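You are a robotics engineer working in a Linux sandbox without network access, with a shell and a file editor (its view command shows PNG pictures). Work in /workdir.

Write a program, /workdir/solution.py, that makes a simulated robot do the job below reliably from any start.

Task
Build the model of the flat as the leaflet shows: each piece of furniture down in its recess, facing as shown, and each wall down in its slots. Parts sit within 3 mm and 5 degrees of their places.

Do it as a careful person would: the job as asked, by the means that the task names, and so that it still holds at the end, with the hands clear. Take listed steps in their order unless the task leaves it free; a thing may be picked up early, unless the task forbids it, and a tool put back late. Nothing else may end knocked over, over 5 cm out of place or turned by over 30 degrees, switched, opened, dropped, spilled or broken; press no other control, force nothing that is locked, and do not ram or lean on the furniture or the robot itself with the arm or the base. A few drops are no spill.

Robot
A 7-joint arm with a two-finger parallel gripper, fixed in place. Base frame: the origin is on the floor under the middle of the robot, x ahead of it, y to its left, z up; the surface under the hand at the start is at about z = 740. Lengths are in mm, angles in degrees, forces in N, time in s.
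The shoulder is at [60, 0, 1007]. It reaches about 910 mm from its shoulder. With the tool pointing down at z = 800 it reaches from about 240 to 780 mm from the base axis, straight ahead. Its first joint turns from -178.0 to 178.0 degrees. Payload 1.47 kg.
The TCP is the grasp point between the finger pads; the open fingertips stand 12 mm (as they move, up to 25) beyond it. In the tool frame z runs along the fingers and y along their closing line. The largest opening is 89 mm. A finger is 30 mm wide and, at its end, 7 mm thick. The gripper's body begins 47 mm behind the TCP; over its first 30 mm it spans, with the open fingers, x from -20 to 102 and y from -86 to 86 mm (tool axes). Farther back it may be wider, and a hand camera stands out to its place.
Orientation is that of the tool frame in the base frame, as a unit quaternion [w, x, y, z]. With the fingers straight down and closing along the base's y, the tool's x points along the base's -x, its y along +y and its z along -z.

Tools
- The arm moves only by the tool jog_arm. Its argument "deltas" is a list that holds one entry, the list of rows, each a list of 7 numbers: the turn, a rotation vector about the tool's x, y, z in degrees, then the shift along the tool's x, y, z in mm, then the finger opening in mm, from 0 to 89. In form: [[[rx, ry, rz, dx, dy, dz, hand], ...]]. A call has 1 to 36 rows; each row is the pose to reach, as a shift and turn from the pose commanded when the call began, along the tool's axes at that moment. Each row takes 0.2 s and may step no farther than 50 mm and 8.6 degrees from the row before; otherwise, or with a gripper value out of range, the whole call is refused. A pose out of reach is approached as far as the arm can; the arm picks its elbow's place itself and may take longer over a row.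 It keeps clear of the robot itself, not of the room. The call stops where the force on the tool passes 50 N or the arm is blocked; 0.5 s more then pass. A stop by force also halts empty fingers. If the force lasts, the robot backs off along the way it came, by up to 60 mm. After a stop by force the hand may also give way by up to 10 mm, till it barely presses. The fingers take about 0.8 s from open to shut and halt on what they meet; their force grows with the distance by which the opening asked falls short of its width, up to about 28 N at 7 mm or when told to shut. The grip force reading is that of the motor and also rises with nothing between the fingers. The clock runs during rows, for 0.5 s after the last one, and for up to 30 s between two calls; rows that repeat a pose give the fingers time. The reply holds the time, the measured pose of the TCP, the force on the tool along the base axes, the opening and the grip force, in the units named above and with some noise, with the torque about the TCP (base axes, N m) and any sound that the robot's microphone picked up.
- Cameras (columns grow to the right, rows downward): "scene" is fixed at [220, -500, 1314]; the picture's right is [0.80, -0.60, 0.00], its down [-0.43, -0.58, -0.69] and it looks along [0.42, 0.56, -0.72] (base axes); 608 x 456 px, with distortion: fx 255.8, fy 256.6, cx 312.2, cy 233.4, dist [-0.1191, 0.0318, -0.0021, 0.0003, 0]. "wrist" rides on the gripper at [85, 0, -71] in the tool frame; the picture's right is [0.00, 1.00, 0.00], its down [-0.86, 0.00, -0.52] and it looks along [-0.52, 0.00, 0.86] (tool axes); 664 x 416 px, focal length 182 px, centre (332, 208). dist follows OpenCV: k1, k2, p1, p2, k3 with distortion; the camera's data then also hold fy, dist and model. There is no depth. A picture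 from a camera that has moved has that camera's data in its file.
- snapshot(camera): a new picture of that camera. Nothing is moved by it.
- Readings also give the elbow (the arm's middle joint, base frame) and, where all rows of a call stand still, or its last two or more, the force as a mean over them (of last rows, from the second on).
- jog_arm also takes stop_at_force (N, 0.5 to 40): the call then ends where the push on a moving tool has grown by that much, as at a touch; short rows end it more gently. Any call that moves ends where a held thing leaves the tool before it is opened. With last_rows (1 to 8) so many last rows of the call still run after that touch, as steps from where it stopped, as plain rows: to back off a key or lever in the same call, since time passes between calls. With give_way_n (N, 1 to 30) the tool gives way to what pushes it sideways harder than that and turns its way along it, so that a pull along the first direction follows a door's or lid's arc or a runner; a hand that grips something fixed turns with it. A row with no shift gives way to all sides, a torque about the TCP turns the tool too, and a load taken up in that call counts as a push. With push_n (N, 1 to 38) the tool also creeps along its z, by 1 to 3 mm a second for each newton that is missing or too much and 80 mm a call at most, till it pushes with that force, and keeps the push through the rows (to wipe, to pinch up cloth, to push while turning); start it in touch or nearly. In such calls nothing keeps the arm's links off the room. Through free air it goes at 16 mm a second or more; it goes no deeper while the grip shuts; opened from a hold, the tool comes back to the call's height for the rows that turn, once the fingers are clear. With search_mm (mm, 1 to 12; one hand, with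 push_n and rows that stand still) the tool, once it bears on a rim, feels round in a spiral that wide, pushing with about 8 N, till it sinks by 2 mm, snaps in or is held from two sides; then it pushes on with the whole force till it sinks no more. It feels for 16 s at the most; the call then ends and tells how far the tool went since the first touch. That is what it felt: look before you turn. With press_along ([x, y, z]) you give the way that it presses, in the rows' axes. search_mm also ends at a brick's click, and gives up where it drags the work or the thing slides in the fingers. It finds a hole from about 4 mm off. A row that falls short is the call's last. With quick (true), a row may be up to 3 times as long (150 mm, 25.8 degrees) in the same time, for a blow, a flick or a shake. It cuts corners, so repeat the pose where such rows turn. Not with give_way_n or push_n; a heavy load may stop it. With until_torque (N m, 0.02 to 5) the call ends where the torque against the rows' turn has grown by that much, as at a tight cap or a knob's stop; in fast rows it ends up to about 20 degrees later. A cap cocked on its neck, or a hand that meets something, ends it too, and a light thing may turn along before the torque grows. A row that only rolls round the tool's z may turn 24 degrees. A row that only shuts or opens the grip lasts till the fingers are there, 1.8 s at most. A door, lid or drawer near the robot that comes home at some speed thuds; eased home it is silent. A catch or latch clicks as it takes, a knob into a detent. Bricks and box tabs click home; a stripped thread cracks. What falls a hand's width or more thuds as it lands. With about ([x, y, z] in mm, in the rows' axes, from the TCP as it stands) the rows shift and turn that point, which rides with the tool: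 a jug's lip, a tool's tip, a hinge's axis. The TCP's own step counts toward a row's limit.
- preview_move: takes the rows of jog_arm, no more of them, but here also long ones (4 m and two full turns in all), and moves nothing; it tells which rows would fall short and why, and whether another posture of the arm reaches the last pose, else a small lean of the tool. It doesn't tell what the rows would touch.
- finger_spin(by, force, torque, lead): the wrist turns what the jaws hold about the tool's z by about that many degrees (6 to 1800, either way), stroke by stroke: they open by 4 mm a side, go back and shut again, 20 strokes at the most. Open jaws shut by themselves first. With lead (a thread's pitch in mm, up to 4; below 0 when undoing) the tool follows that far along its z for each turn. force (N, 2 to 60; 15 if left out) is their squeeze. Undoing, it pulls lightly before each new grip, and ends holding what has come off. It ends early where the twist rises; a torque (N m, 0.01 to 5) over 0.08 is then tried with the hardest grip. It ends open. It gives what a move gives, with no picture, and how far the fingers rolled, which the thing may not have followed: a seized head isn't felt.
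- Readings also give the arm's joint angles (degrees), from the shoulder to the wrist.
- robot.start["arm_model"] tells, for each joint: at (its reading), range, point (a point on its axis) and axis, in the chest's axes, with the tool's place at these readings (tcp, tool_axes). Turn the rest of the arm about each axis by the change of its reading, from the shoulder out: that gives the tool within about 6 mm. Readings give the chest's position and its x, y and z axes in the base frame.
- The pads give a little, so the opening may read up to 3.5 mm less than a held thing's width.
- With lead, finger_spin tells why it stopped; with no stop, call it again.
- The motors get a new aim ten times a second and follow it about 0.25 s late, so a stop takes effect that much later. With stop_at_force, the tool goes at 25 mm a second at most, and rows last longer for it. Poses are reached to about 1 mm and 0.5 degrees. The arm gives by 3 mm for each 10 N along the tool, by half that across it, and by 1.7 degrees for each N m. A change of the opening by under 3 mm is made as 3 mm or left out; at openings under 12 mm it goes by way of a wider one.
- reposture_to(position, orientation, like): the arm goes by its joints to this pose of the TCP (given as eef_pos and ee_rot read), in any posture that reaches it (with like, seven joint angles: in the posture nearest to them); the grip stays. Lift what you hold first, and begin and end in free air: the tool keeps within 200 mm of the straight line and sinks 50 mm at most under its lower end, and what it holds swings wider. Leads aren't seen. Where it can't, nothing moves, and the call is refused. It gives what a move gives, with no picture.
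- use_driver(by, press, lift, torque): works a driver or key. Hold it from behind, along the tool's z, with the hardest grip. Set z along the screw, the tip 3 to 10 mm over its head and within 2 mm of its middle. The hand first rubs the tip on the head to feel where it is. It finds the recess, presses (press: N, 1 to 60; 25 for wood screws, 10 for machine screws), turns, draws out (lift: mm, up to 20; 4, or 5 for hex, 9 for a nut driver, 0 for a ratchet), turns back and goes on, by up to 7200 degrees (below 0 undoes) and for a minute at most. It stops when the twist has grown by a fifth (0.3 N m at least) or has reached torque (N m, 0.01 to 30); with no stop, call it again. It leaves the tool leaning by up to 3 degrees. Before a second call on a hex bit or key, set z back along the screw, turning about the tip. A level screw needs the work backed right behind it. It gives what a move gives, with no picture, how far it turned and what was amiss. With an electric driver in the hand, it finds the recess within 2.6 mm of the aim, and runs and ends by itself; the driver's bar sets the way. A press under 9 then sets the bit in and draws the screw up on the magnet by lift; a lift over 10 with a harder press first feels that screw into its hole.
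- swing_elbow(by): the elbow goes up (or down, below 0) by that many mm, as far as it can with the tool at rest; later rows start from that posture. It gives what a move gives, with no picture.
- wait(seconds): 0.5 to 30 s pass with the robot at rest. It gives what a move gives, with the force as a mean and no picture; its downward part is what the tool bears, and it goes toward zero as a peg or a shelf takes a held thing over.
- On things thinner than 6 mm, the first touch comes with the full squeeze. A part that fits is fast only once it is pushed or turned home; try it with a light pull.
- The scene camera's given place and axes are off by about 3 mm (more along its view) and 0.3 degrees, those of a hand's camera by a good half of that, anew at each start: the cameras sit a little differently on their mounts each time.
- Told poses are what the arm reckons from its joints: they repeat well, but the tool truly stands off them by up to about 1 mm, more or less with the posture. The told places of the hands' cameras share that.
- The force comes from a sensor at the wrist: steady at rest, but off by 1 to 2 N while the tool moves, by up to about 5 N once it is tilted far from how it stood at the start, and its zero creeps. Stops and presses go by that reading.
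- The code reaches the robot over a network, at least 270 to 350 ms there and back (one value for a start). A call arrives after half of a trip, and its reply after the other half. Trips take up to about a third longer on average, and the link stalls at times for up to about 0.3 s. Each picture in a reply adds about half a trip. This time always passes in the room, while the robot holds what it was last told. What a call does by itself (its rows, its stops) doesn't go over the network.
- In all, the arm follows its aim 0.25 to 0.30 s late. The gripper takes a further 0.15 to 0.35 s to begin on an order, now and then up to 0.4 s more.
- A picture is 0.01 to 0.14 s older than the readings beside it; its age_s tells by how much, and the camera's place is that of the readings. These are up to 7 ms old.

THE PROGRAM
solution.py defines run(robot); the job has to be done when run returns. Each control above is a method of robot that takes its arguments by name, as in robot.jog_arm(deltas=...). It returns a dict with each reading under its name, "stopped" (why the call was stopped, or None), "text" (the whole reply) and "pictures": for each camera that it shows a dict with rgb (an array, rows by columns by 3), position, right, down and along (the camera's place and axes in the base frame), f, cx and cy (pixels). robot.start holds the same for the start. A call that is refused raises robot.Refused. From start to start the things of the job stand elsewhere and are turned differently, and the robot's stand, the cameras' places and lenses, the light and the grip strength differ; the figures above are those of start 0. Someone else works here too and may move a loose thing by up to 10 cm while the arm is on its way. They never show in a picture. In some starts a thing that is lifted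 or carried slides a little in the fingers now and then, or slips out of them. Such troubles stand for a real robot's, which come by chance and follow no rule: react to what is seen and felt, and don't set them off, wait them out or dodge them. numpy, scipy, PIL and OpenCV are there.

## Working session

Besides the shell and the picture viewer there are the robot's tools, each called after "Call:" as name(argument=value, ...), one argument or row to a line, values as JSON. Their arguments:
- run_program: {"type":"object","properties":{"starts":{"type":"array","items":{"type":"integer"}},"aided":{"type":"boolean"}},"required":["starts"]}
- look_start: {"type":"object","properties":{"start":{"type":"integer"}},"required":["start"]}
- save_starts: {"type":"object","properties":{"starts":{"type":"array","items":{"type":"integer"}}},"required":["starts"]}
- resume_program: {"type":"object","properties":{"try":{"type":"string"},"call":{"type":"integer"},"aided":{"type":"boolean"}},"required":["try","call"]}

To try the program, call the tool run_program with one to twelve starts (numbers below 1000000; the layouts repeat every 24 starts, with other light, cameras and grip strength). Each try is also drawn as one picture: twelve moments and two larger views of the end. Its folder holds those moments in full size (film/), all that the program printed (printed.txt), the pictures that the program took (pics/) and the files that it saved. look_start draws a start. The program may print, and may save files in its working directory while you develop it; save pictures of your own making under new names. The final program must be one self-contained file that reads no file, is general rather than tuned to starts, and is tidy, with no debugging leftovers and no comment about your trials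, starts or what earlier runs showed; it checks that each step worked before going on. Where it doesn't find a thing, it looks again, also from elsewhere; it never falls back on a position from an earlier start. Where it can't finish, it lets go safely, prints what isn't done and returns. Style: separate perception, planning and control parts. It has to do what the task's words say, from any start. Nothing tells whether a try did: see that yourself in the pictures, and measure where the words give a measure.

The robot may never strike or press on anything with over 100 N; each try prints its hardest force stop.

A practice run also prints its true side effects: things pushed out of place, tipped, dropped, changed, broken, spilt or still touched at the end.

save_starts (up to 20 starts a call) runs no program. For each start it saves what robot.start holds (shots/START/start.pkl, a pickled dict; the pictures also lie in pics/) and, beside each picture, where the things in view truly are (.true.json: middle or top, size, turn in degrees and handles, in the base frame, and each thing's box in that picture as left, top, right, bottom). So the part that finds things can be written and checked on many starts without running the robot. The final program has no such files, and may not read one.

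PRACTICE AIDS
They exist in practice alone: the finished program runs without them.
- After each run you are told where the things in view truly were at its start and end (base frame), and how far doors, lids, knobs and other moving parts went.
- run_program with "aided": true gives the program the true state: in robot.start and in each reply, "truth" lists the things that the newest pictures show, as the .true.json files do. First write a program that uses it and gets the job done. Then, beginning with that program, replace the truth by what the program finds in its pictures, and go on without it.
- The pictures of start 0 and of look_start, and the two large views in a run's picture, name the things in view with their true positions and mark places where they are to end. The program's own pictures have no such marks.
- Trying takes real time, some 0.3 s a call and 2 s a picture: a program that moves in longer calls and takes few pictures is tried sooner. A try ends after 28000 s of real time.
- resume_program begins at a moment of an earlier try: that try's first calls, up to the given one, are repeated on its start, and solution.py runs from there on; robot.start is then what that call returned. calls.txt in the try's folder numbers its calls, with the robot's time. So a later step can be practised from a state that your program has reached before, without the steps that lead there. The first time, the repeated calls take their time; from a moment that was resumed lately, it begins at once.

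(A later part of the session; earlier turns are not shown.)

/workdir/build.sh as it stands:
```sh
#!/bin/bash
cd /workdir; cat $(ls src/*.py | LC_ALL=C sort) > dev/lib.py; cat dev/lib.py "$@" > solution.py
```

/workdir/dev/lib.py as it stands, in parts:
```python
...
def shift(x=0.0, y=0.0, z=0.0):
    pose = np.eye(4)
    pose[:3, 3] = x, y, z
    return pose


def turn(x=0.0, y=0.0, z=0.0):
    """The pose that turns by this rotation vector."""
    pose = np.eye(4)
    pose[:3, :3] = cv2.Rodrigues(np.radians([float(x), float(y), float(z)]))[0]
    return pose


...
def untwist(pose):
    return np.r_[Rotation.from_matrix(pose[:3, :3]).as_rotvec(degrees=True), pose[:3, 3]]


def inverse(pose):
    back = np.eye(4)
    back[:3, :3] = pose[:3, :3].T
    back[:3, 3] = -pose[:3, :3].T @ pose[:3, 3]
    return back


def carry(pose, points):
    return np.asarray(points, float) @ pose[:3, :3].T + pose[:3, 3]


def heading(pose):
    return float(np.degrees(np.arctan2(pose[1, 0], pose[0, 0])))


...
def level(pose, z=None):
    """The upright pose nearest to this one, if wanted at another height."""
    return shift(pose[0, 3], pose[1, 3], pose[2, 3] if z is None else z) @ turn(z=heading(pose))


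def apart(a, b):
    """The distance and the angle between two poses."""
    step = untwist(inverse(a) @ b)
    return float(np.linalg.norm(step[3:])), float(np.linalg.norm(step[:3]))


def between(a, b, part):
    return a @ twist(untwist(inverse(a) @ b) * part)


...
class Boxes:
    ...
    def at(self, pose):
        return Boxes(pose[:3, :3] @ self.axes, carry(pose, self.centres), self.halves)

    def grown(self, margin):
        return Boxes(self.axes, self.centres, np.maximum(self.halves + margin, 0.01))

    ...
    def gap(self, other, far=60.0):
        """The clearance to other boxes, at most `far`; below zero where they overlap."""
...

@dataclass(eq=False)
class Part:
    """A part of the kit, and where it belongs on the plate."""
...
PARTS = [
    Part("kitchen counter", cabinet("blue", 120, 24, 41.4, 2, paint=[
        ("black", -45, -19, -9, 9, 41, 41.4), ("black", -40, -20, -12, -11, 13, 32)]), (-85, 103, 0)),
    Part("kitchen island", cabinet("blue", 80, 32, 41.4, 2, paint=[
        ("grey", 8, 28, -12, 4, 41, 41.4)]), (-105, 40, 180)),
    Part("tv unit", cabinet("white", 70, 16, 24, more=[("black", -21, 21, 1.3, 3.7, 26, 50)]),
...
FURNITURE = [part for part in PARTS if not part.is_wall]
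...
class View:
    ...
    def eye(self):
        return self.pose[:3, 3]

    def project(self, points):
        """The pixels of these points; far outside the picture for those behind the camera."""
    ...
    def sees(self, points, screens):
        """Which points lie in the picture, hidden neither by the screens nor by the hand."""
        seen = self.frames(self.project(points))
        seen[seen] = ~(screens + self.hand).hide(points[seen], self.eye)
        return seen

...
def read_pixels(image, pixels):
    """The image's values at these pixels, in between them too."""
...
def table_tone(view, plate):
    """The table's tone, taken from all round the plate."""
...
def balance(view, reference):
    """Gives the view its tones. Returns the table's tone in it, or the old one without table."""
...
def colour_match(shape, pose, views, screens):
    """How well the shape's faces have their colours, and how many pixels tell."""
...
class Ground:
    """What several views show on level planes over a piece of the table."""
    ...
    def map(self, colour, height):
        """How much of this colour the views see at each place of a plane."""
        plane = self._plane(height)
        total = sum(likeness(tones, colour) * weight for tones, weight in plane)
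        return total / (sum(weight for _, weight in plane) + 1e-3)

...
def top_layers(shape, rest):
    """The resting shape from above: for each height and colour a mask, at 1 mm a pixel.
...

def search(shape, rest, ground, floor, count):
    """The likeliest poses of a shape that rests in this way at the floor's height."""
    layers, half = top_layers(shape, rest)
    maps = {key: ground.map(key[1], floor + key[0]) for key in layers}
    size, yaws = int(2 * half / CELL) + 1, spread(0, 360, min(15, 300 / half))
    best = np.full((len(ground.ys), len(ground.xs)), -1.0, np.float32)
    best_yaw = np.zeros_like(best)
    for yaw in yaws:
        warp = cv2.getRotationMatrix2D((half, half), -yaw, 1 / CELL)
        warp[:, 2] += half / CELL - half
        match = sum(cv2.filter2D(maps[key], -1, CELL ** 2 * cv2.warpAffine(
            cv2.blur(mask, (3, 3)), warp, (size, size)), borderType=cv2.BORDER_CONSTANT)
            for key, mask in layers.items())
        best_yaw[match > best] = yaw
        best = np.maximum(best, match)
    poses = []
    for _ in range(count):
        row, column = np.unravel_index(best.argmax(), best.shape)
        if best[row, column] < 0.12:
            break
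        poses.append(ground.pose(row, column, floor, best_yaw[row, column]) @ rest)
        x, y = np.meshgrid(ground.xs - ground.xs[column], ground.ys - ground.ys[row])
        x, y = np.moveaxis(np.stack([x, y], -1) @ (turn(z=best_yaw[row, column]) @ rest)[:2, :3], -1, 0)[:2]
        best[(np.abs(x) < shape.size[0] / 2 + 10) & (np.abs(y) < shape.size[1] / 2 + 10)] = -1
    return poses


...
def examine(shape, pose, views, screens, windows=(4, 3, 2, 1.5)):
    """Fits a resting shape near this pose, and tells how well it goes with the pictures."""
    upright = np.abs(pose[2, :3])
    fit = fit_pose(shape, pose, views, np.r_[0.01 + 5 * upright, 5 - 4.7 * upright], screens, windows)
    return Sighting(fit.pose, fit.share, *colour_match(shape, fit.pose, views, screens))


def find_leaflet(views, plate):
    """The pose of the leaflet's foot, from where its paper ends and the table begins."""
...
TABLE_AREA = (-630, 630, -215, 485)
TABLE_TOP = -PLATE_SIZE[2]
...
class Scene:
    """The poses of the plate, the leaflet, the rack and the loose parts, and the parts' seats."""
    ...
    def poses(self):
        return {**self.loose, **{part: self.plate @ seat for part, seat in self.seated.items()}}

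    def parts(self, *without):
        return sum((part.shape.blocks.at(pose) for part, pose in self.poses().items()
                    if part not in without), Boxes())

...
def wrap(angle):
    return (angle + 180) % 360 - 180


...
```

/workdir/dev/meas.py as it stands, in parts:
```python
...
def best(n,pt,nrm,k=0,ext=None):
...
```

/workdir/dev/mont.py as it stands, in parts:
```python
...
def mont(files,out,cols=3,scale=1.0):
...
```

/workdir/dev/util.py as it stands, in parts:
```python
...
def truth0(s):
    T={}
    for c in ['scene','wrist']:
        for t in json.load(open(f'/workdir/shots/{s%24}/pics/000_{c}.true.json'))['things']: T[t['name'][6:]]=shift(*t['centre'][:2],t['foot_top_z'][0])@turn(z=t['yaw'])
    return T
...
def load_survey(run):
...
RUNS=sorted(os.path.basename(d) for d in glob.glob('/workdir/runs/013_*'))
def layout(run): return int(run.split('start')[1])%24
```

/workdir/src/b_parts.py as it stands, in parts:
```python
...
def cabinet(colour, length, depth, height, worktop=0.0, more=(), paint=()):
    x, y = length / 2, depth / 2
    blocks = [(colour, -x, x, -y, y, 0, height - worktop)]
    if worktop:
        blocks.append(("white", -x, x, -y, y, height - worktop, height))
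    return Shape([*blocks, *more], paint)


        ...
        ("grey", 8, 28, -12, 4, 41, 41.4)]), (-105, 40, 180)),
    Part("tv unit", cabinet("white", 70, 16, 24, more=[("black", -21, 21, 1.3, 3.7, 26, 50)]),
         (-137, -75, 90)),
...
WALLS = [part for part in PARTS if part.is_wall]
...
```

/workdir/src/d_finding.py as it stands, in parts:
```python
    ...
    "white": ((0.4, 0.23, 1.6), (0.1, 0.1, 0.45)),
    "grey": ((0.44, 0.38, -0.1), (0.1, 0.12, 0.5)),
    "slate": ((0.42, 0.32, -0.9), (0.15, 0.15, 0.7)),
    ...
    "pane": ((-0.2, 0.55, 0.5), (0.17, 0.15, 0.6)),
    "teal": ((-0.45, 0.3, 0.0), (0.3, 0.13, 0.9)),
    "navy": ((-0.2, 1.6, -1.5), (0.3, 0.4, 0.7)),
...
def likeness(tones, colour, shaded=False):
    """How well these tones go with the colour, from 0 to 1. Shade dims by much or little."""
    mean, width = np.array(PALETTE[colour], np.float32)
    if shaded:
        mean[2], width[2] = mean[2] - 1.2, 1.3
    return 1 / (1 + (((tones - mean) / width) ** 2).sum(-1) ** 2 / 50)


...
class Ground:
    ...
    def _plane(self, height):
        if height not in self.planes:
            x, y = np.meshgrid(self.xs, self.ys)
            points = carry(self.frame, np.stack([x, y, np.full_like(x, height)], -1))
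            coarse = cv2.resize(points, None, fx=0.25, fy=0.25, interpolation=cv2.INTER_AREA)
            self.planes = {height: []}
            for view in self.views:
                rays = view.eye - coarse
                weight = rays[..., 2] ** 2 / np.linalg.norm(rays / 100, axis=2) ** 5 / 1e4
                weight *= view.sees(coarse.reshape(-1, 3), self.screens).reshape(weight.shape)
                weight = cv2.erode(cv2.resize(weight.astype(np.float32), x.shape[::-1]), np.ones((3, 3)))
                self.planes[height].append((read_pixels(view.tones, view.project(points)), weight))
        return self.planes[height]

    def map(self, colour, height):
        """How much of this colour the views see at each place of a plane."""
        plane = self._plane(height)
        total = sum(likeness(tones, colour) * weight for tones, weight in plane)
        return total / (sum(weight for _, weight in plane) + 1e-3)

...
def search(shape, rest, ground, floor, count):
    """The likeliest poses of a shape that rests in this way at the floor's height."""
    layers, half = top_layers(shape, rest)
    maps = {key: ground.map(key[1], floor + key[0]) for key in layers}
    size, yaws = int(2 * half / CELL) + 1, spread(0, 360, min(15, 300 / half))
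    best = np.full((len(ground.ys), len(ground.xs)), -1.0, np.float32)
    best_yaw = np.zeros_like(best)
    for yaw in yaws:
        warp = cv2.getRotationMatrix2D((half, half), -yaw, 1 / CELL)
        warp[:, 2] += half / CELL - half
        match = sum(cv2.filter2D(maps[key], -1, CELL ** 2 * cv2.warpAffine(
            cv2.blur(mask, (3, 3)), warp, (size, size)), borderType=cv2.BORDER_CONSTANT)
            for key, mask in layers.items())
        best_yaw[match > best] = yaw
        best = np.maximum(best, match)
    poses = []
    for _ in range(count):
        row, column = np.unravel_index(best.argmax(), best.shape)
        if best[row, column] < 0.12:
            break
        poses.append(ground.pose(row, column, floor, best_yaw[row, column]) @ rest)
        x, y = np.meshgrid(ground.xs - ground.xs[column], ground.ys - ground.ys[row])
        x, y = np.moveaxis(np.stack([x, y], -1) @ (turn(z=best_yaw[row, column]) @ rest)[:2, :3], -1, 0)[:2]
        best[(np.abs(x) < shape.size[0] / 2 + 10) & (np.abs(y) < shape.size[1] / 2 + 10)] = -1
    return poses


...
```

View /workdir/start0/pics/000_scene.png

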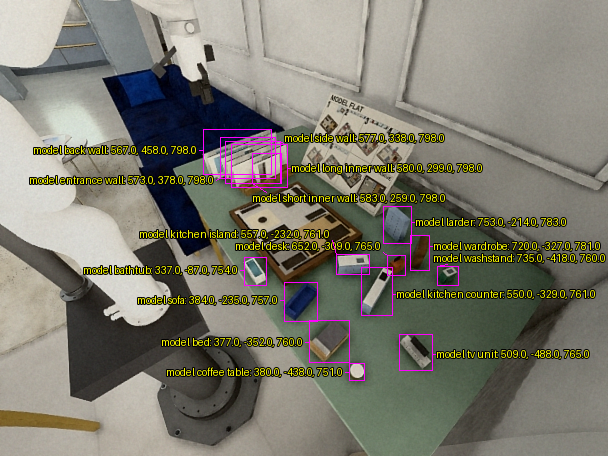

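View /workdir/start0/pics/000_wrist.png

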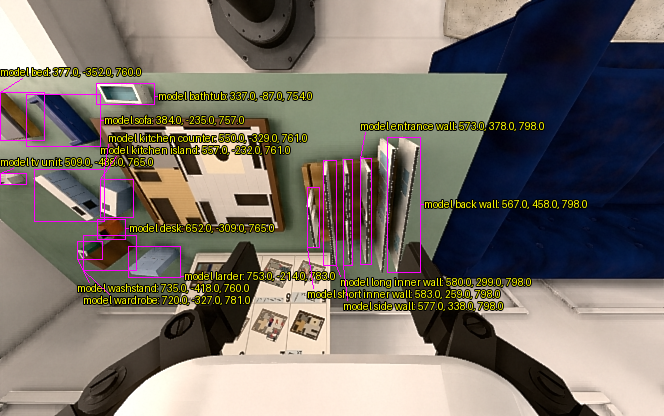

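```bash
cd /workdir; grep -h -i -B1 -A3 "row's line\|left the tool" runs/*/printed.txt | cut -c1-700 | head -30; echo; cat runs/014_start0/printed.txt | cut -c1-260 | head -50; cat dev/cam.py | head -30; cat dev/mont.py
```

```text
go [360 300 775] -> [359.9 300.2 774.4] err [-0.1  0.2 -0.6] rot [-0.06  0.41  0.1 ] None [] 10.0 [14.6, 14.3, 29.2, 137.9, -13.4, 30.6, 104.6]
touch 89 89.0 [359.3, 299.6, 752.2] [-0.7, -0.1, 1.6] stopped in row 1: the force on the tool changed by as much as was asked; the commanded pose now lies on the row's line, as far along as the tool got [359.3, 299.5, 752.3] [-0.6, 0.5, 1.0]
time: 12.1
eef_pos: [359.3, 299.6, 752.2]
ee_rot: [0.001, 0.907, -0.422, -0.002]
--
chest axes: [[1.0, 0.0, 0.0], [0.0, 1.0, 0.0], [0.0, 0.0, 1.0]]
stopped in row 1: the force on the tool changed by as much as was asked; the commanded pose now lies on the row's line, as far along as the tool got
go [360 300 800] -> [360.  299.8 799.5] err [ 0.  -0.2 -0.5] rot [-0.06  0.15 -0.05] None [] 14.7 [13.7, 9.9, 30.8, 137.9, -9.0, 34.0, 101.5]
grip 70 70.1 0.1 [-0.1, 0.0, -0.2] [0.0, -0.02, 0.01]
go [360 300 775] -> [360.7 300.3 774.4] err [ 0.7  0.3 -0.6] rot [-0.01  0.26 -0.05] None [] 18.2 [15.1, 14.3, 28.7, 138.0, -13.4, 30.3, 104.7]
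touch 70 70.1 [360.5, 300.3, 758.5] [-0.4, 0.1, 0.7] stopped in row 1: the force on the tool changed by as much as was asked; the commanded pose now lies on the row's line, as far along as the tool got [360.7, 300.3, 758.5] [-0.2, 0.1, 0.5]
go [360 300 800] -> [360.1 299.5 800.4] err [ 0.1 -0.5  0.4] rot [ 0.16 -0.2  -0.05] None [] 22.6 [13.9, 9.5, 30.5, 138.3, -8.7, 33.6, 101.3]
grip 55 54.7 0.0 [-0.1, 0.1, -0.3] [-0.02, -0.01, 0.0]
go [360 300 775] -> [359.7 299.5 774.5] err [-0.3 -0.5 -0.5] rot [-0.21  0.1   0.1 ] None [] 25.9 [15.5, 14.0, 28.4, 138.2, -13.4, 30.3, 104.8]
touch 55 55.0 [359.8, 300.2, 761.8] [0.1, 0.6, 0.9] stopped in row 1: the force on the tool changed by as much as was asked; the commanded pose now lies on the row's line, as far along as the tool got [359.8, 299.7, 761.8] [0.0, 0.2, 0.7]
go [360 300 800] -> [359.5 299.  799.7] err [-0.5 -1.  -0.3] rot [-0.15 -0.06  0.1 ] None [] 30.0 [14.3, 9.6, 30.2, 138.2, -8.9, 34.0, 101.5]
grip 46 46.1 0.1 [-0.1, 0.2, -0.2] [-0.04, -0.02, -0.01]
go [360 300 775] -> [360.2 299.7 775. ] err [ 0.2 -0.3  0. ] rot [ 0.06 -0.15 -0.05] None [] 33.5 [15.7, 13.9, 28.2, 138.3, -13.1, 30.0, 104.6]
touch 46 46.1 [360.3, 300.7, 763.2] [-0.2, 0.6, 0.5] stopped in row 1: the force on the tool changed by as much as was asked; the commanded pose now lies on the row's line, as far along as the tool got [360.4, 300.3, 763.2] [-0.2, 0.4, 0.4]
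go [360 300 800] -> [360.1 299.3 800. ] err [ 0.1 -0.7  0. ] rot [ 0.06 -0.15 -0.05] None [] 37.5 [14.5, 9.5, 30.0, 138.2, -8.6, 33.7, 101.2]
grip 34 33.9 0.1 [0.0, 0.1, -0.4] [-0.02, 0.01, -0.01]
go [360 300 775] -> [359.8 300.2 774.7] err [-0.2  0.2 -0.3] rot [-0.16  0.2  -0.05] None [] 40.9 [16.0, 14.0, 28.0, 138.1, -12.9, 30.3, 104.5]
touch 34 33.9 [359.4, 300.6, 764.5] [-0.4, 0.0, 0.7] stopped in row 1: the force on the tool changed by as much as was asked; the commanded pose now lies on the row's line, as far along as the tool got [359.5, 300.5, 764.5] [-0.3, 0.2, 0.3]
go [360 300 800] -> [359.9 299.6 800. ] err [-0.1 -0.4  0. ] rot [ 0.26  0.01 -0.16] None [] 44.8 [14.6, 9.5, 29.8, 138.2, -8.2, 33.7, 101.1]
grip 24 24.0 0.1 [-0.2, 0.2, -0.2] [-0.02, -0.03, 0.01]
go [360 300 775] -> [359.8 300.6 774.2] err [-0.2  0.6 -0.8] rot [ 0.05  0.1  -0.05] None [] 48.2 [16.2, 14.0, 27.7, 138.2, -12.8, 30.0, 104.4]
touch 24 24.0 [360.5, 301.2, 765.1] [-0.1, -0.2, 1.2] stopped in row 1: the force on the tool changed by as much as was asked; the commanded pose now lies on the row's line, as far along as the tool got [361.3, 300.2, 765.2] [0.1, 0.1, 0.1]
go [360 300 800] -> [359.8 299.2 800. ] err [-0.2 -0.8  0. ] rot [ 0.26  0.01 -0.16] None [] 52.3 [14.9, 9.4, 29.5, 138.3, -8.1, 33.7, 101.0]
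grip 16 16.0 0.1 [0.0, 0.1, -0.2] [-0.04, 0.01, 0.0]

False None [562. 518. 943.]
False None [504. 485. 914.]
True None [571. 417. 957.]
True None [523. 387. 939.]
True None [583. 280. 953.]
True None [457. 364. 933.]
[-0.47, -0.58, 0.01]
import numpy as np, cv2, pickle, json
def rays(p,uv):
    uv=np.asarray(uv,float).reshape(-1,2)
    K=np.array([[p['f'],0,p['cx']],[0,p.get('fy',p['f']),p['cy']],[0,0,1]])
    n=cv2.undistortPoints(uv.reshape(-1,1,2),K,np.array(p.get('dist',np.zeros(5)),float)).reshape(-1,2)
    R=np.array([p['right'],p['down'],p['along']])
    return np.c_[n,np.ones(len(n))]@R
def onz(p,uv,z):
    d=rays(p,uv); o=np.array(p['position'])
    return o+d*((z-o[2])/d[:,2:3])
def proj(p,X):
    R=np.array([p['right'],p['down'],p['along']])
    c=(np.asarray(X,float).reshape(-1,3)-np.array(p['position']))@R.T
    x=c[:,0]/c[:,2];y=c[:,1]/c[:,2]
    if 'dist' in p:
        k1,k2,p1,p2,k3=p['dist'];r2=x*x+y*y;g=1+k1*r2+k2*r2*r2+k3*r2**3
        x,y=x*g+2*p1*x*y+p2*(r2+2*x*x),y*g+p1*(r2+2*y*y)+2*p2*x*y
    return np.c_[p['f']*x+p['cx'],p.get('fy',p['f'])*y+p['cy']]
def tri(ps,uvs):
    A=np.zeros((3,3));b=np.zeros(3)
    for p,uv in zip(ps,uvs):
        d=rays(p,uv)[0];d/=np.linalg.norm(d);M=np.eye(3)-np.outer(d,d);A+=M;b+=M@np.array(p['position'])
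    return np.linalg.solve(A,b)
def start(s): return pickle.load(open(f'/workdir/shots/{s}/start.pkl','rb'))
def load(f):
    p=json.load(open(f[:-4]+'.json')); p['rgb']=cv2.imread(f)[:,:,::-1].copy()
    for k in ['position','right','down','along']: p[k]=np.array(p[k])
    return p
def rect(p,o,ex,ey,xr,yr,res):
    xs=np.arange(xr[0],xr[1],res); ys=np.arange(yr[1],yr[0],-res)
import cv2,sys,numpy as np
def mont(files,out,cols=3,scale=1.0):
    ims=[cv2.imread(f) if isinstance(f,str) else f for f in files]
    h=max(i.shape[0] for i in ims); w=max(i.shape[1] for i in ims)
    rows=(len(ims)+cols-1)//cols
    M=np.zeros((rows*h,cols*w,3),np.uint8)
    for k,i in enumerate(ims):
        M[k//cols*h:k//cols*h+i.shape[0],k%cols*w:k%cols*w+i.shape[1]]=i
    if scale!=1: M=cv2.resize(M,None,fx=scale,fy=scale,interpolation=cv2.INTER_CUBIC if scale>1 else cv2.INTER_AREA)
    cv2.imwrite(out,M)
if __name__=='__main__':
    mont(sys.argv[4:],sys.argv[1],int(sys.argv[2]),float(sys.argv[3]))
```

```bash
cd /workdir; python - <<'E'
import re
s=open('src/d_finding.py').read()
old=s[s.index("    poses = []\n    for _ in range(count):"):s.index("@dataclass\nclass Sighting")]
new='''    poses, (x, y) = [], np.meshgrid(ground.xs, ground.ys)
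    for _ in range(5 * count):
        row, column = np.unravel_index(best.argmax(), best.shape)
        if best[row, column] < 0.1 or len(poses) == count:
            break
        local = np.stack([x - x[row, column], y - y[row, column]], -1) @ turn(z=best_yaw[row, column])[:2, :2]
        best[(np.abs(local) < np.abs(rest[:2, :3]) @ shape.size / 2 + 8).all(2)] = -1
        pose = ground.pose(row, column, floor, best_yaw[row, column]) @ rest
        if shape.hull.at(pose).gap(solids, 1) > -5:
            poses.append(pose)
    return poses


'''
s=s.replace(old,new).replace('def search(shape, rest, ground, floor, count):\n    """The likeliest poses of a shape that rests in this way at the floor\'s height."""','def search(shape, rest, ground, floor, solids, count):\n    """The likeliest poses, clear of the solids, of a shape that rests in this way on a floor."""')
open('src/d_finding.py','w').write(s)
E
cat > src/d_spotting.py <<'E'


def spun(shape, pose, yaw):
    """The pose turned about the vertical through the shape's middle."""
    middle = carry(pose, shape.hull.centres[0])
    return shift(*middle) @ turn(z=yaw) @ shift(*-middle) @ pose


def resting(shape, way):
    """The shape turned in this way, with its middle over the origin and its underside at z = 0."""
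    corners = carry(way, shape.hull.corners())
    return shift(*-corners.mean(0)[:2], -corners[:, 2].min()) @ way


def examine_both_ways(shape, pose, views, screens):
    return max((examine(shape, spun(shape, pose, yaw), views, screens) for yaw in (0, 180)),
               key=lambda sighting: sighting.score)


def spot(parts, views, scene, area, floor=TABLE_TOP, ways=(np.eye(4),), least=0.66):
    """Adds to the scene those of the parts that the views show in an area, the surest first."""
    while True:
        missing = [part for part in parts if part not in scene.poses()]
        screens = scene.screens()
        ground, sightings = Ground(views, scene.plate, area, screens), []
        for part, way in itertools.product(missing, ways):
            for pose in search(part.shape, resting(part.shape, way), ground, floor, screens, 4):
                sightings.append((examine_both_ways(part.shape, pose, views, screens), part))
        sightings = sorted([pair for pair in sightings if pair[0].score > least and pair[0].pixels > 120],
                           key=lambda pair: -pair[0].score)
        known = len(scene.loose)
        for sighting, part in sightings:
            if (part not in scene.loose and sighting.score > sightings[0][0].score - 0.12
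                    and part.shape.hull.at(sighting.pose).gap(scene.parts(), 1) > -2):
                scene.loose[part] = sighting.pose
                print("   spot", part.name, round(sighting.edges, 2), round(sighting.colours, 2), round(sighting.pixels)) if VERBOSE else 0
        if len(scene.loose) == known:
            return
VERBOSE=0
E
./build.sh; cat > dev/t12.py <<'E'
from util import *
import lib
def prep(run):
    V,sc,P=load_survey(run); P=level(P,766.5)
    ref=table_tone(V[3],P)
    for v in V: ref=balance(v,ref)
    L=find_leaflet(V[3:6],P)
    return V,sc,Scene(P,L)
if __name__=='__main__':
  for run in RUNS[int(sys.argv[1])::2]:
    V,sc,S=prep(run); T=truth0(layout(run)); t0=time.time()
    spot(FURNITURE,V[3:],S,(-250,640,-230,480))
    print(run,round(time.time()-t0),' | '.join(f"{p.name[-7:]} "+(f"{np.linalg.norm((S.loose[p]-T[p.name])[:2,3]):.1f} {wrap(heading(S.loose[p])-heading(T[p.name])):.0f}" if p in S.loose else 'MISS') for p in FURNITURE),flush=True)
E
export OMP_NUM_THREADS=1; (python dev/t12.py 0 & python dev/t12.py 1; wait)
```

```text
013_start26 19 counter 1.6 0 |  island 1.1 -0 | tv unit 1.9 -0 | e table 1.0 -5 | sofa 0.9 0 | desk 1.1 0 | shstand 0.9 -0 | bathtub 1.2 -180 | bed 1.1 -0 | ardrobe 1.3 -0 | larder 0.5 -180
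013_start25 20 counter 0.9 -0 |  island 0.7 0 | tv unit 0.8 0 | e table 1.3 -130 | sofa 0.5 -0 | desk 0.9 0 | shstand 1.7 0 | bathtub 0.6 0 | bed 1.3 -1 | ardrobe 0.5 180 | larder 1.3 179
013_start31 23 counter 1.3 0 |  island MISS | tv unit MISS | e table 1.2 -149 | sofa 1.0 -1 | desk 1.0 -0 | shstand 0.9 -180 | bathtub 1.5 -179 | bed 0.7 0 | ardrobe 0.8 -1 | larder 0.3 0
013_start35 27 counter 0.4 0 |  island 0.4 0 | tv unit MISS | e table 0.4 67 | sofa 0.8 -0 | desk 0.3 0 | shstand 0.8 -180 | bathtub 0.7 180 | bed 0.2 -1 | ardrobe 0.2 179 | larder 0.9 -180
013_start41 25 counter 0.2 0 |  island 0.1 0 | tv unit MISS | e table 1.6 -38 | sofa 0.7 0 | desk 0.5 0 | shstand 0.6 -180 | bathtub 1.7 0 | bed 1.0 -0 | ardrobe 0.3 179 | larder 1.1 -0
013_start44 33 counter 0.6 -0 |  island 0.4 0 | tv unit 0.2 -0 | e table 1.3 -1 | sofa 0.5 -0 | desk 0.4 0 | shstand 0.4 -180 | bathtub MISS | bed 0.5 0 | ardrobe 0.2 -0 | larder 0.6 -0
013_start45 22 counter 0.8 0 |  island 1.3 -0 | tv unit 1.1 0 | e table 0.6 43 | sofa 1.0 0 | desk 0.7 0 | shstand 1.3 -0 | bathtub 0.9 0 | bed 0.4 -0 | ardrobe 1.3 -0 | larder 1.1 -180
013_start46 23 counter 1.9 -0 |  island 0.9 1 | tv unit MISS | e table 0.8 -27 | sofa 0.4 0 | desk 1.7 -1 | shstand 0.6 -179 | bathtub MISS | bed 1.1 0 | ardrobe 1.5 0 | larder 1.6 -180
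```

```bash
cd /workdir; cat > dev/t13.py <<'E'
from t12 import *
ims=[]
for run,name in [('013_start31','kitchen island'),('013_start31','tv unit'),('013_start35','tv unit'),('013_start41','tv unit'),('013_start44','bathtub'),('013_start46','tv unit'),('013_start46','bathtub')]:
    V,sc,S=prep(run); T=truth0(layout(run)); p=[q for q in PARTS if q.name==name][0]
    S.loose={q:T[q.name] for q in FURNITURE}
    scr=S.screens(p); s=examine(p.shape,T[name],V[3:],scr)
    G=Ground(V[3:],S.plate,(-250,640,-230,480),scr)
    c=search(p.shape,np.eye(4),G,TABLE_TOP,scr,4)
    print(run,name,round(s.edges,2),round(s.colours,2),round(s.pixels),untwist(inverse(S.plate)@T[name])[2:5],[ (round(apart(q,T[name])[0]),round(apart(q,T[name])[1])) for q in c])
    pts=carry(s.pose,p.shape.face_points); nor=p.shape.face_normals@s.pose[:3,:3].T
    vs=sorted(V[3:],key=lambda v:-colour_match(p.shape,s.pose,[v],scr)[1])[:3]
    for v in vs:
        ok=v.sees(pts,scr+p.shape.blocks.grown(-.05).at(s.pose))&(((v.eye-pts)*nor).sum(1)>0)
        t=read_pixels(v.tones,v.project(pts[ok])) if ok.any() else None
        if t is not None and v is vs[0]: print('    ',{c+str(int(top)):np.median(t[(p.shape.face_colours[ok]==c)&((nor[ok,2]>.5)==top)],0).round(2).tolist() for c,top in set(zip(p.shape.face_colours[ok],nor[ok,2]>.5))})
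        u=v.project(carry(s.pose,[[0,0,20]]))[0].astype(int); im=cv2.copyMakeBorder(v.rgb[:,:,::-1],60,60,60,60,0)[max(0,u[1]+10):u[1]+110,max(0,u[0]+10):u[0]+110]
        ims.append(cv2.resize(im,(200,200),interpolation=cv2.INTER_CUBIC) if im.size else np.zeros((200,200,3),'u1'))
mont(ims,'dev/m1.png',6)
E
python dev/t13.py 2>&1 | sed 's/np.str_//g; s/000000[0-9]*//g; s/999999[0-9]*//g'
```

```text
013_start31 kitchen island 0.76 0.75 3621 [  13.99   94.79 -186.3 ] [(346, 166), (505, 166), (457, 166), (528, 105)]
     {'grey1': [0.31, 0.31, 0.8600000143051147], 'blue0': [-0.23, 0.5899999737739563, -1.2300000190734863], 'white0': [0.34, 0.28, 1.0399999618530273], 'white1': [0.38999998569488525, 0.23, 1.87]}
013_start31 tv unit 0.66 0.79 2561 [-117.01  398.18  -20.19] [(363, 120), (293, 153), (646, 27), (253, 153)]
     {'black0': [0.3, 0.31, -2.8499999046325684], 'black1': [0.03, 0.18, -1.6699999570846558], 'white0': [0.38999998569488525, 0.18, 0.31], 'white1': [0.43, 0.2, 0.87]}
013_start35 tv unit 0.67 0.78 2526 [143.   231.72  58.79] [(530, 146), (493, 140), (475, 127), (409, 34)]
     {'black0': [0.2, 0.2, -3.3299999237060547], 'black1': [0.05, 0.07, -0.07], 'white0': [0.31, 0.2, 0.21], 'white1': [0.36000001430511475, 0.25, 0.81]}
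013_start41 tv unit 0.62 0.8 1421 [148.99 493.8  -71.38] [(187, 59), (189, 146), (144, 59), (754, 121)]
     {'black0': [0.38999998569488525, 0.21, -1.5499999523162842], 'black1': [0.41999998688697815, 0.23, -0.28], 'white0': [0.37, 0.20, 0.93], 'white1': [0.41999998688697815, 0.25, 1.090000033378601]}
013_start44 bathtub 0.91 0.67 2844 [ 100.01  410.86 -133.11] [(199, 10), (75, 97), (105, 103), (329, 103)]
     {'teal0': [-0.11, 0.49, 0.00], 'teal1': [-0.8600000143051147, 0.5899999737739563, -0.34], 'white0': [0.38999998569488525, 0.31, 1.1699999570846558], 'white1': [0.46, 0.31, 2.2899999618530273]}
013_start46 tv unit 0.76 0.79 2156 [ 72.88 222.22 -91.78] [(423, 17), (408, 17), (404, 104), (183, 104)]
     {'black0': [0.38999998569488525, 0.34, -3.1500000953674316], 'black1': [-0.1, 0.11, -1.4700000286102295], 'white0': [0.38999998569488525, 0.15, 0.10], 'white1': [0.43, 0.18, 0.99]}
013_start46 bathtub 0.77 0.73 3038 [-117.12  478.28  -49.9 ] [(206, 153), (207, 120), (409, 114), (179, 153)]
     {'teal0': [-0.28, 0.40, -0.9100000262260437], 'teal1': [-0.93, 0.47999998927116394, -1.0199999809265137], 'white0': [0.33000001311302185, 0.17, 0.6700000166893005], 'white1': [0.43, 0.2, 1.5499999523162842]}
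```

```bash
cd /workdir; cat > dev/t13.py <<'E'
from t12 import *
ims=[]
for run,name in [('013_start31','kitchen island'),('013_start35','tv unit'),('013_start46','bathtub')]:
    V,sc,S=prep(run); T=truth0(layout(run)); p=[q for q in PARTS if q.name==name][0]
    S.loose={q:T[q.name] for q in FURNITURE}
    scr=S.screens(p)
    G=Ground(V[3:],S.plate,(-250,640,-230,480),scr)
    c=search(p.shape,np.eye(4),G,TABLE_TOP,scr,4)
    lay,half=top_layers(p.shape,np.eye(4)); print({k:round(float(m[m>0].sum()),2) for k,m in lay.items()})
    ks=sorted(lay,key=lambda k:-lay[k][lay[k]>0].sum())[:2]
    for k in ks:
        m=G.map(k[1],TABLE_TOP+k[0]); im=cv2.cvtColor((m*255).astype('u1'),cv2.COLOR_GRAY2BGR)
        for q,col in [(T[name],(0,255,0))]+[(q,(0,0,255)) for q in c]:
            u=(inverse(S.plate)@q)[:2,3]; cv2.circle(im,(int((u[0]+250)/3),int((u[1]+230)/3)),18,col,1)
        ims.append(cv2.resize(im[::-1],None,fx=1.6,fy=1.6))
mont(ims,'dev/m1.png',2)
E
python dev/t13.py 2>&1 | sed 's/np.str_//g; s/np.float64//g'
```

```text
{((40.0), ('grey')): 0.14, ((40.0), ('white')): 0.86}
{((24.0), ('white')): 0.9, ((48.0), ('black')): 0.1}
{((16.0), ('teal')): 0.7, ((28.0), ('white')): 0.3}
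```

View /workdir/dev/m1.png

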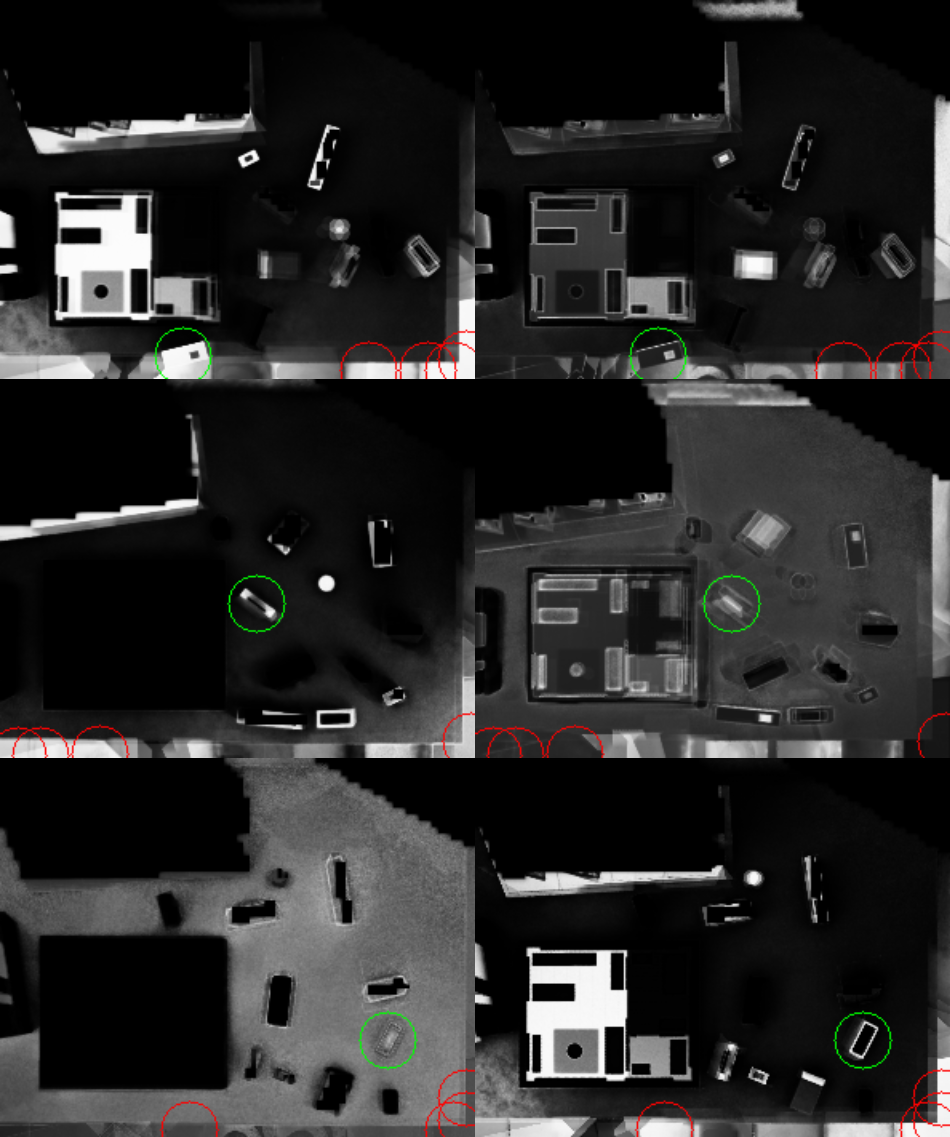

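```bash
cd /workdir; python - <<'E'
s=open('src/d_finding.py').read()
s=s.replace('''    "teal": ((-0.45, 0.3, 0.0), (0.3, 0.13, 0.9)),''','''    "teal": ((-0.65, 0.5, -0.4), (0.3, 0.12, 0.8)),''')
s=s.replace('''    "grey": (''','''    "pale": ((0.4, 0.22, 1.0), (0.1, 0.1, 0.45)),\n    "grey": (''')
s=s.replace("self.planes[height].append((read_pixels(view.tones, view.project(points)), weight))",
 "tones = read_pixels(view.tones, view.project(points))\n                self.planes[height].append((tones, 1 - likeness(tones, \"table\"), weight))")
s=s.replace("total = sum(likeness(tones, colour) * weight for tones, weight in plane)\n        return total / (sum(weight for _, weight in plane) + 1e-3)",
 "total = sum(likeness(tones, colour) * covered * weight for tones, covered, weight in plane)\n        return total / (sum(weight for _, _, weight in plane) + 1e-3)")
s=s.replace("borderType=cv2.BORDER_CONSTANT)","borderType=cv2.BORDER_REPLICATE)")
s=s.replace("    poses, (x, y) = [], np.meshgrid(ground.xs, ground.ys)\n","    poses, (x, y) = [], np.meshgrid(ground.xs, ground.ys)\n    best[(x < TABLE_AREA[0] + 8) | (x > TABLE_AREA[1] - 8) | (y < TABLE_AREA[2] + 8)] = -1\n")
s=s.replace("        for tones, weight in","        for tones, weight in")
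open('src/d_finding.py','w').write(s)
s=open('src/b_parts.py').read()
s=s.replace('cabinet("white", 70, 16, 24','cabinet("pale", 70, 16, 24')
open('src/b_parts.py','w').write(s)
E
sed -i 's/(-250,640,-230,480)/(-250,660,-260,480)/' dev/t12.py; ./build.sh; export OMP_NUM_THREADS=1; (python dev/t12.py 0 & python dev/t12.py 1; wait)
cat > dev/t14.py <<'E'
from t12 import *
ims=[]
for run in RUNS[:4]:
    V,sc,S=prep(run); T=truth0(layout(run)); T['balcony wall']=between(T['entrance wall'],T['back wall'],.5)
    S.loose={q:T[q.name] for q in WALLS}
    for v in V[1:3]:
        u=v.project(carry(T['side wall'],[[0,0,60]]))[0].astype(int); im=cv2.copyMakeBorder(v.rgb[:,:,::-1],160,160,160,160,0)[u[1]+10:u[1]+310,u[0]+10:u[0]+310]
        ims.append(im)
    for p in WALLS[1:5:3]+WALLS[3:4]:
        scr=S.screens(p); s=examine(p.shape,T[p.name],V[:6],scr)
        pts=carry(s.pose,p.shape.face_points); nor=p.shape.face_normals@s.pose[:3,:3].T
        v=V[1]
        ok=v.sees(pts,scr+p.shape.blocks.grown(-.05).at(s.pose))&(((v.eye-pts)*nor).sum(1)>0)
        t=read_pixels(v.tones,v.project(pts[ok])).astype(float)
        print(run,p.name,round(s.edges,2),round(s.colours,2),{str(c)+str(int(top)):np.median(t[(p.shape.face_colours[ok]==c)&((nor[ok,2]>.5)==top)],0).round(2).tolist() for c,top in set(zip(p.shape.face_colours[ok],nor[ok,2]>.5))})
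    G=Ground(V[:6],S.plate,(-630,-150,-260,300),Scene(S.plate,S.leaflet).screens())
    ims.append(cv2.resize(cv2.cvtColor((G.map('slate',TABLE_TOP+108)*255).astype('u1'),cv2.COLOR_GRAY2BGR)[::-1],(300,300)))
mont(ims,'dev/m1.png',3)
E
python dev/t14.py
```

```text
013_start26 15 counter 1.6 0 |  island 1.1 -0 | tv unit 1.9 -0 | e table 1.0 -5 | sofa 0.9 0 | desk 1.1 0 | shstand 0.9 -0 | bathtub 1.2 -180 | bed 1.1 -0 | ardrobe 1.3 -0 | larder 0.5 -180
013_start25 15 counter 0.9 -0 |  island 0.7 0 | tv unit 0.8 0 | e table 1.3 112 | sofa 0.5 -0 | desk 0.9 0 | shstand 1.7 0 | bathtub 0.6 -180 | bed 1.3 -1 | ardrobe 0.5 180 | larder 1.3 179
013_start31 14 counter 1.3 0 |  island 0.7 -0 | tv unit 0.9 -0 | e table 1.2 -149 | sofa 1.0 -1 | desk 1.0 -0 | shstand 0.9 -180 | bathtub 1.5 -179 | bed 0.7 0 | ardrobe 0.8 -1 | larder 0.3 0
013_start35 19 counter 0.4 0 |  island 0.4 0 | tv unit 0.8 -0 | e table 0.4 67 | sofa 0.8 -0 | desk 0.3 0 | shstand 0.8 -180 | bathtub 0.7 180 | bed 0.2 -1 | ardrobe 0.2 179 | larder 0.9 -180
013_start41 18 counter 0.2 0 |  island 0.1 0 | tv unit 1.0 -0 | e table 1.6 -38 | sofa 0.7 0 | desk 0.5 0 | shstand 0.6 -180 | bathtub 1.7 -180 | bed 1.0 -0 | ardrobe 0.3 179 | larder 1.1 -0
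013_start44 21 counter 0.6 -0 |  island 0.4 0 | tv unit 0.2 -0 | e table 1.3 -63 | sofa 0.5 -0 | desk 0.4 0 | shstand 0.4 -180 | bathtub 0.3 180 | bed 0.5 0 | ardrobe 0.2 -0 | larder 0.6 -0
013_start45 19 counter 0.8 0 |  island 1.3 -0 | tv unit 1.0 0 | e table 0.6 161 | sofa 1.0 0 | desk 0.7 0 | shstand 1.3 -0 | bathtub 0.9 0 | bed 0.4 -0 | ardrobe 1.3 -0 | larder 1.1 -180
013_start46 13 counter 1.9 -0 |  island 0.9 1 | tv unit 1.4 -0 | e table 0.8 -27 | sofa 0.4 0 | desk 1.7 -1 | shstand 0.6 -179 | bathtub 1.0 180 | bed 1.1 0 | ardrobe 1.5 0 | larder 1.6 -180
013_start25 short inner wall 0.63 0.83 {'slate1': [0.3, 0.22, -0.99], 'white0': [0.4, 0.11, -0.16]}
013_start25 balcony wall 0.75 0.79 {'slate1': [0.32, 0.24, -1.23], 'white0': [0.35, 0.16, 0.04], 'pane0': [-0.08, 0.37, -0.69]}
013_start25 entrance wall 0.57 0.87 {'slate1': [0.34, 0.25, -1.22], 'white0': [0.36, 0.14, -0.35]}
013_start26 short inner wall 0.84 0.76 {'slate1': [0.4, 0.29, -1.29], 'white0': [0.48, 0.15, 0.19]}
013_start26 balcony wall 0.79 0.75 {'slate1': [0.44, 0.26, -1.14], 'white0': [0.44, 0.23, 0.57], 'pane0': [0.18, 0.38, 0.01]}
013_start26 entrance wall 0.79 0.83 {'slate1': [0.45, 0.27, -1.19], 'white0': [0.46, 0.24, 0.58]}
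013_start31 short inner wall 0.69 0.84 {'slate1': [0.25, 0.23, -1.24], 'white0': [0.38, 0.14, 0.08]}
013_start31 balcony wall 0.54 0.79 {'slate1': [0.32, 0.23, -0.48], 'white0': [0.35, 0.14, -0.36], 'pane0': [0.06, 0.31, -0.81]}
013_start31 entrance wall 0.5 0.88 {'slate1': [0.32, 0.26, -0.77], 'white0': [0.37, 0.15, -0.52]}
013_start35 short inner wall 0.67 0.84 {'slate1': [0.32, 0.18, -0.56], 'white0': [0.41, 0.14, 0.09]}
013_start35 balcony wall 0.78 0.78 {'slate1': [0.36, 0.21, -0.97], 'white0': [0.37, 0.16, -0.09], 'pane0': [0.05, 0.35, -0.47]}
013_start35 entrance wall 0.71 0.81 {'slate1': [0.36, 0.23, -0.44], 'white0': [0.4, 0.1, -0.64]}
```

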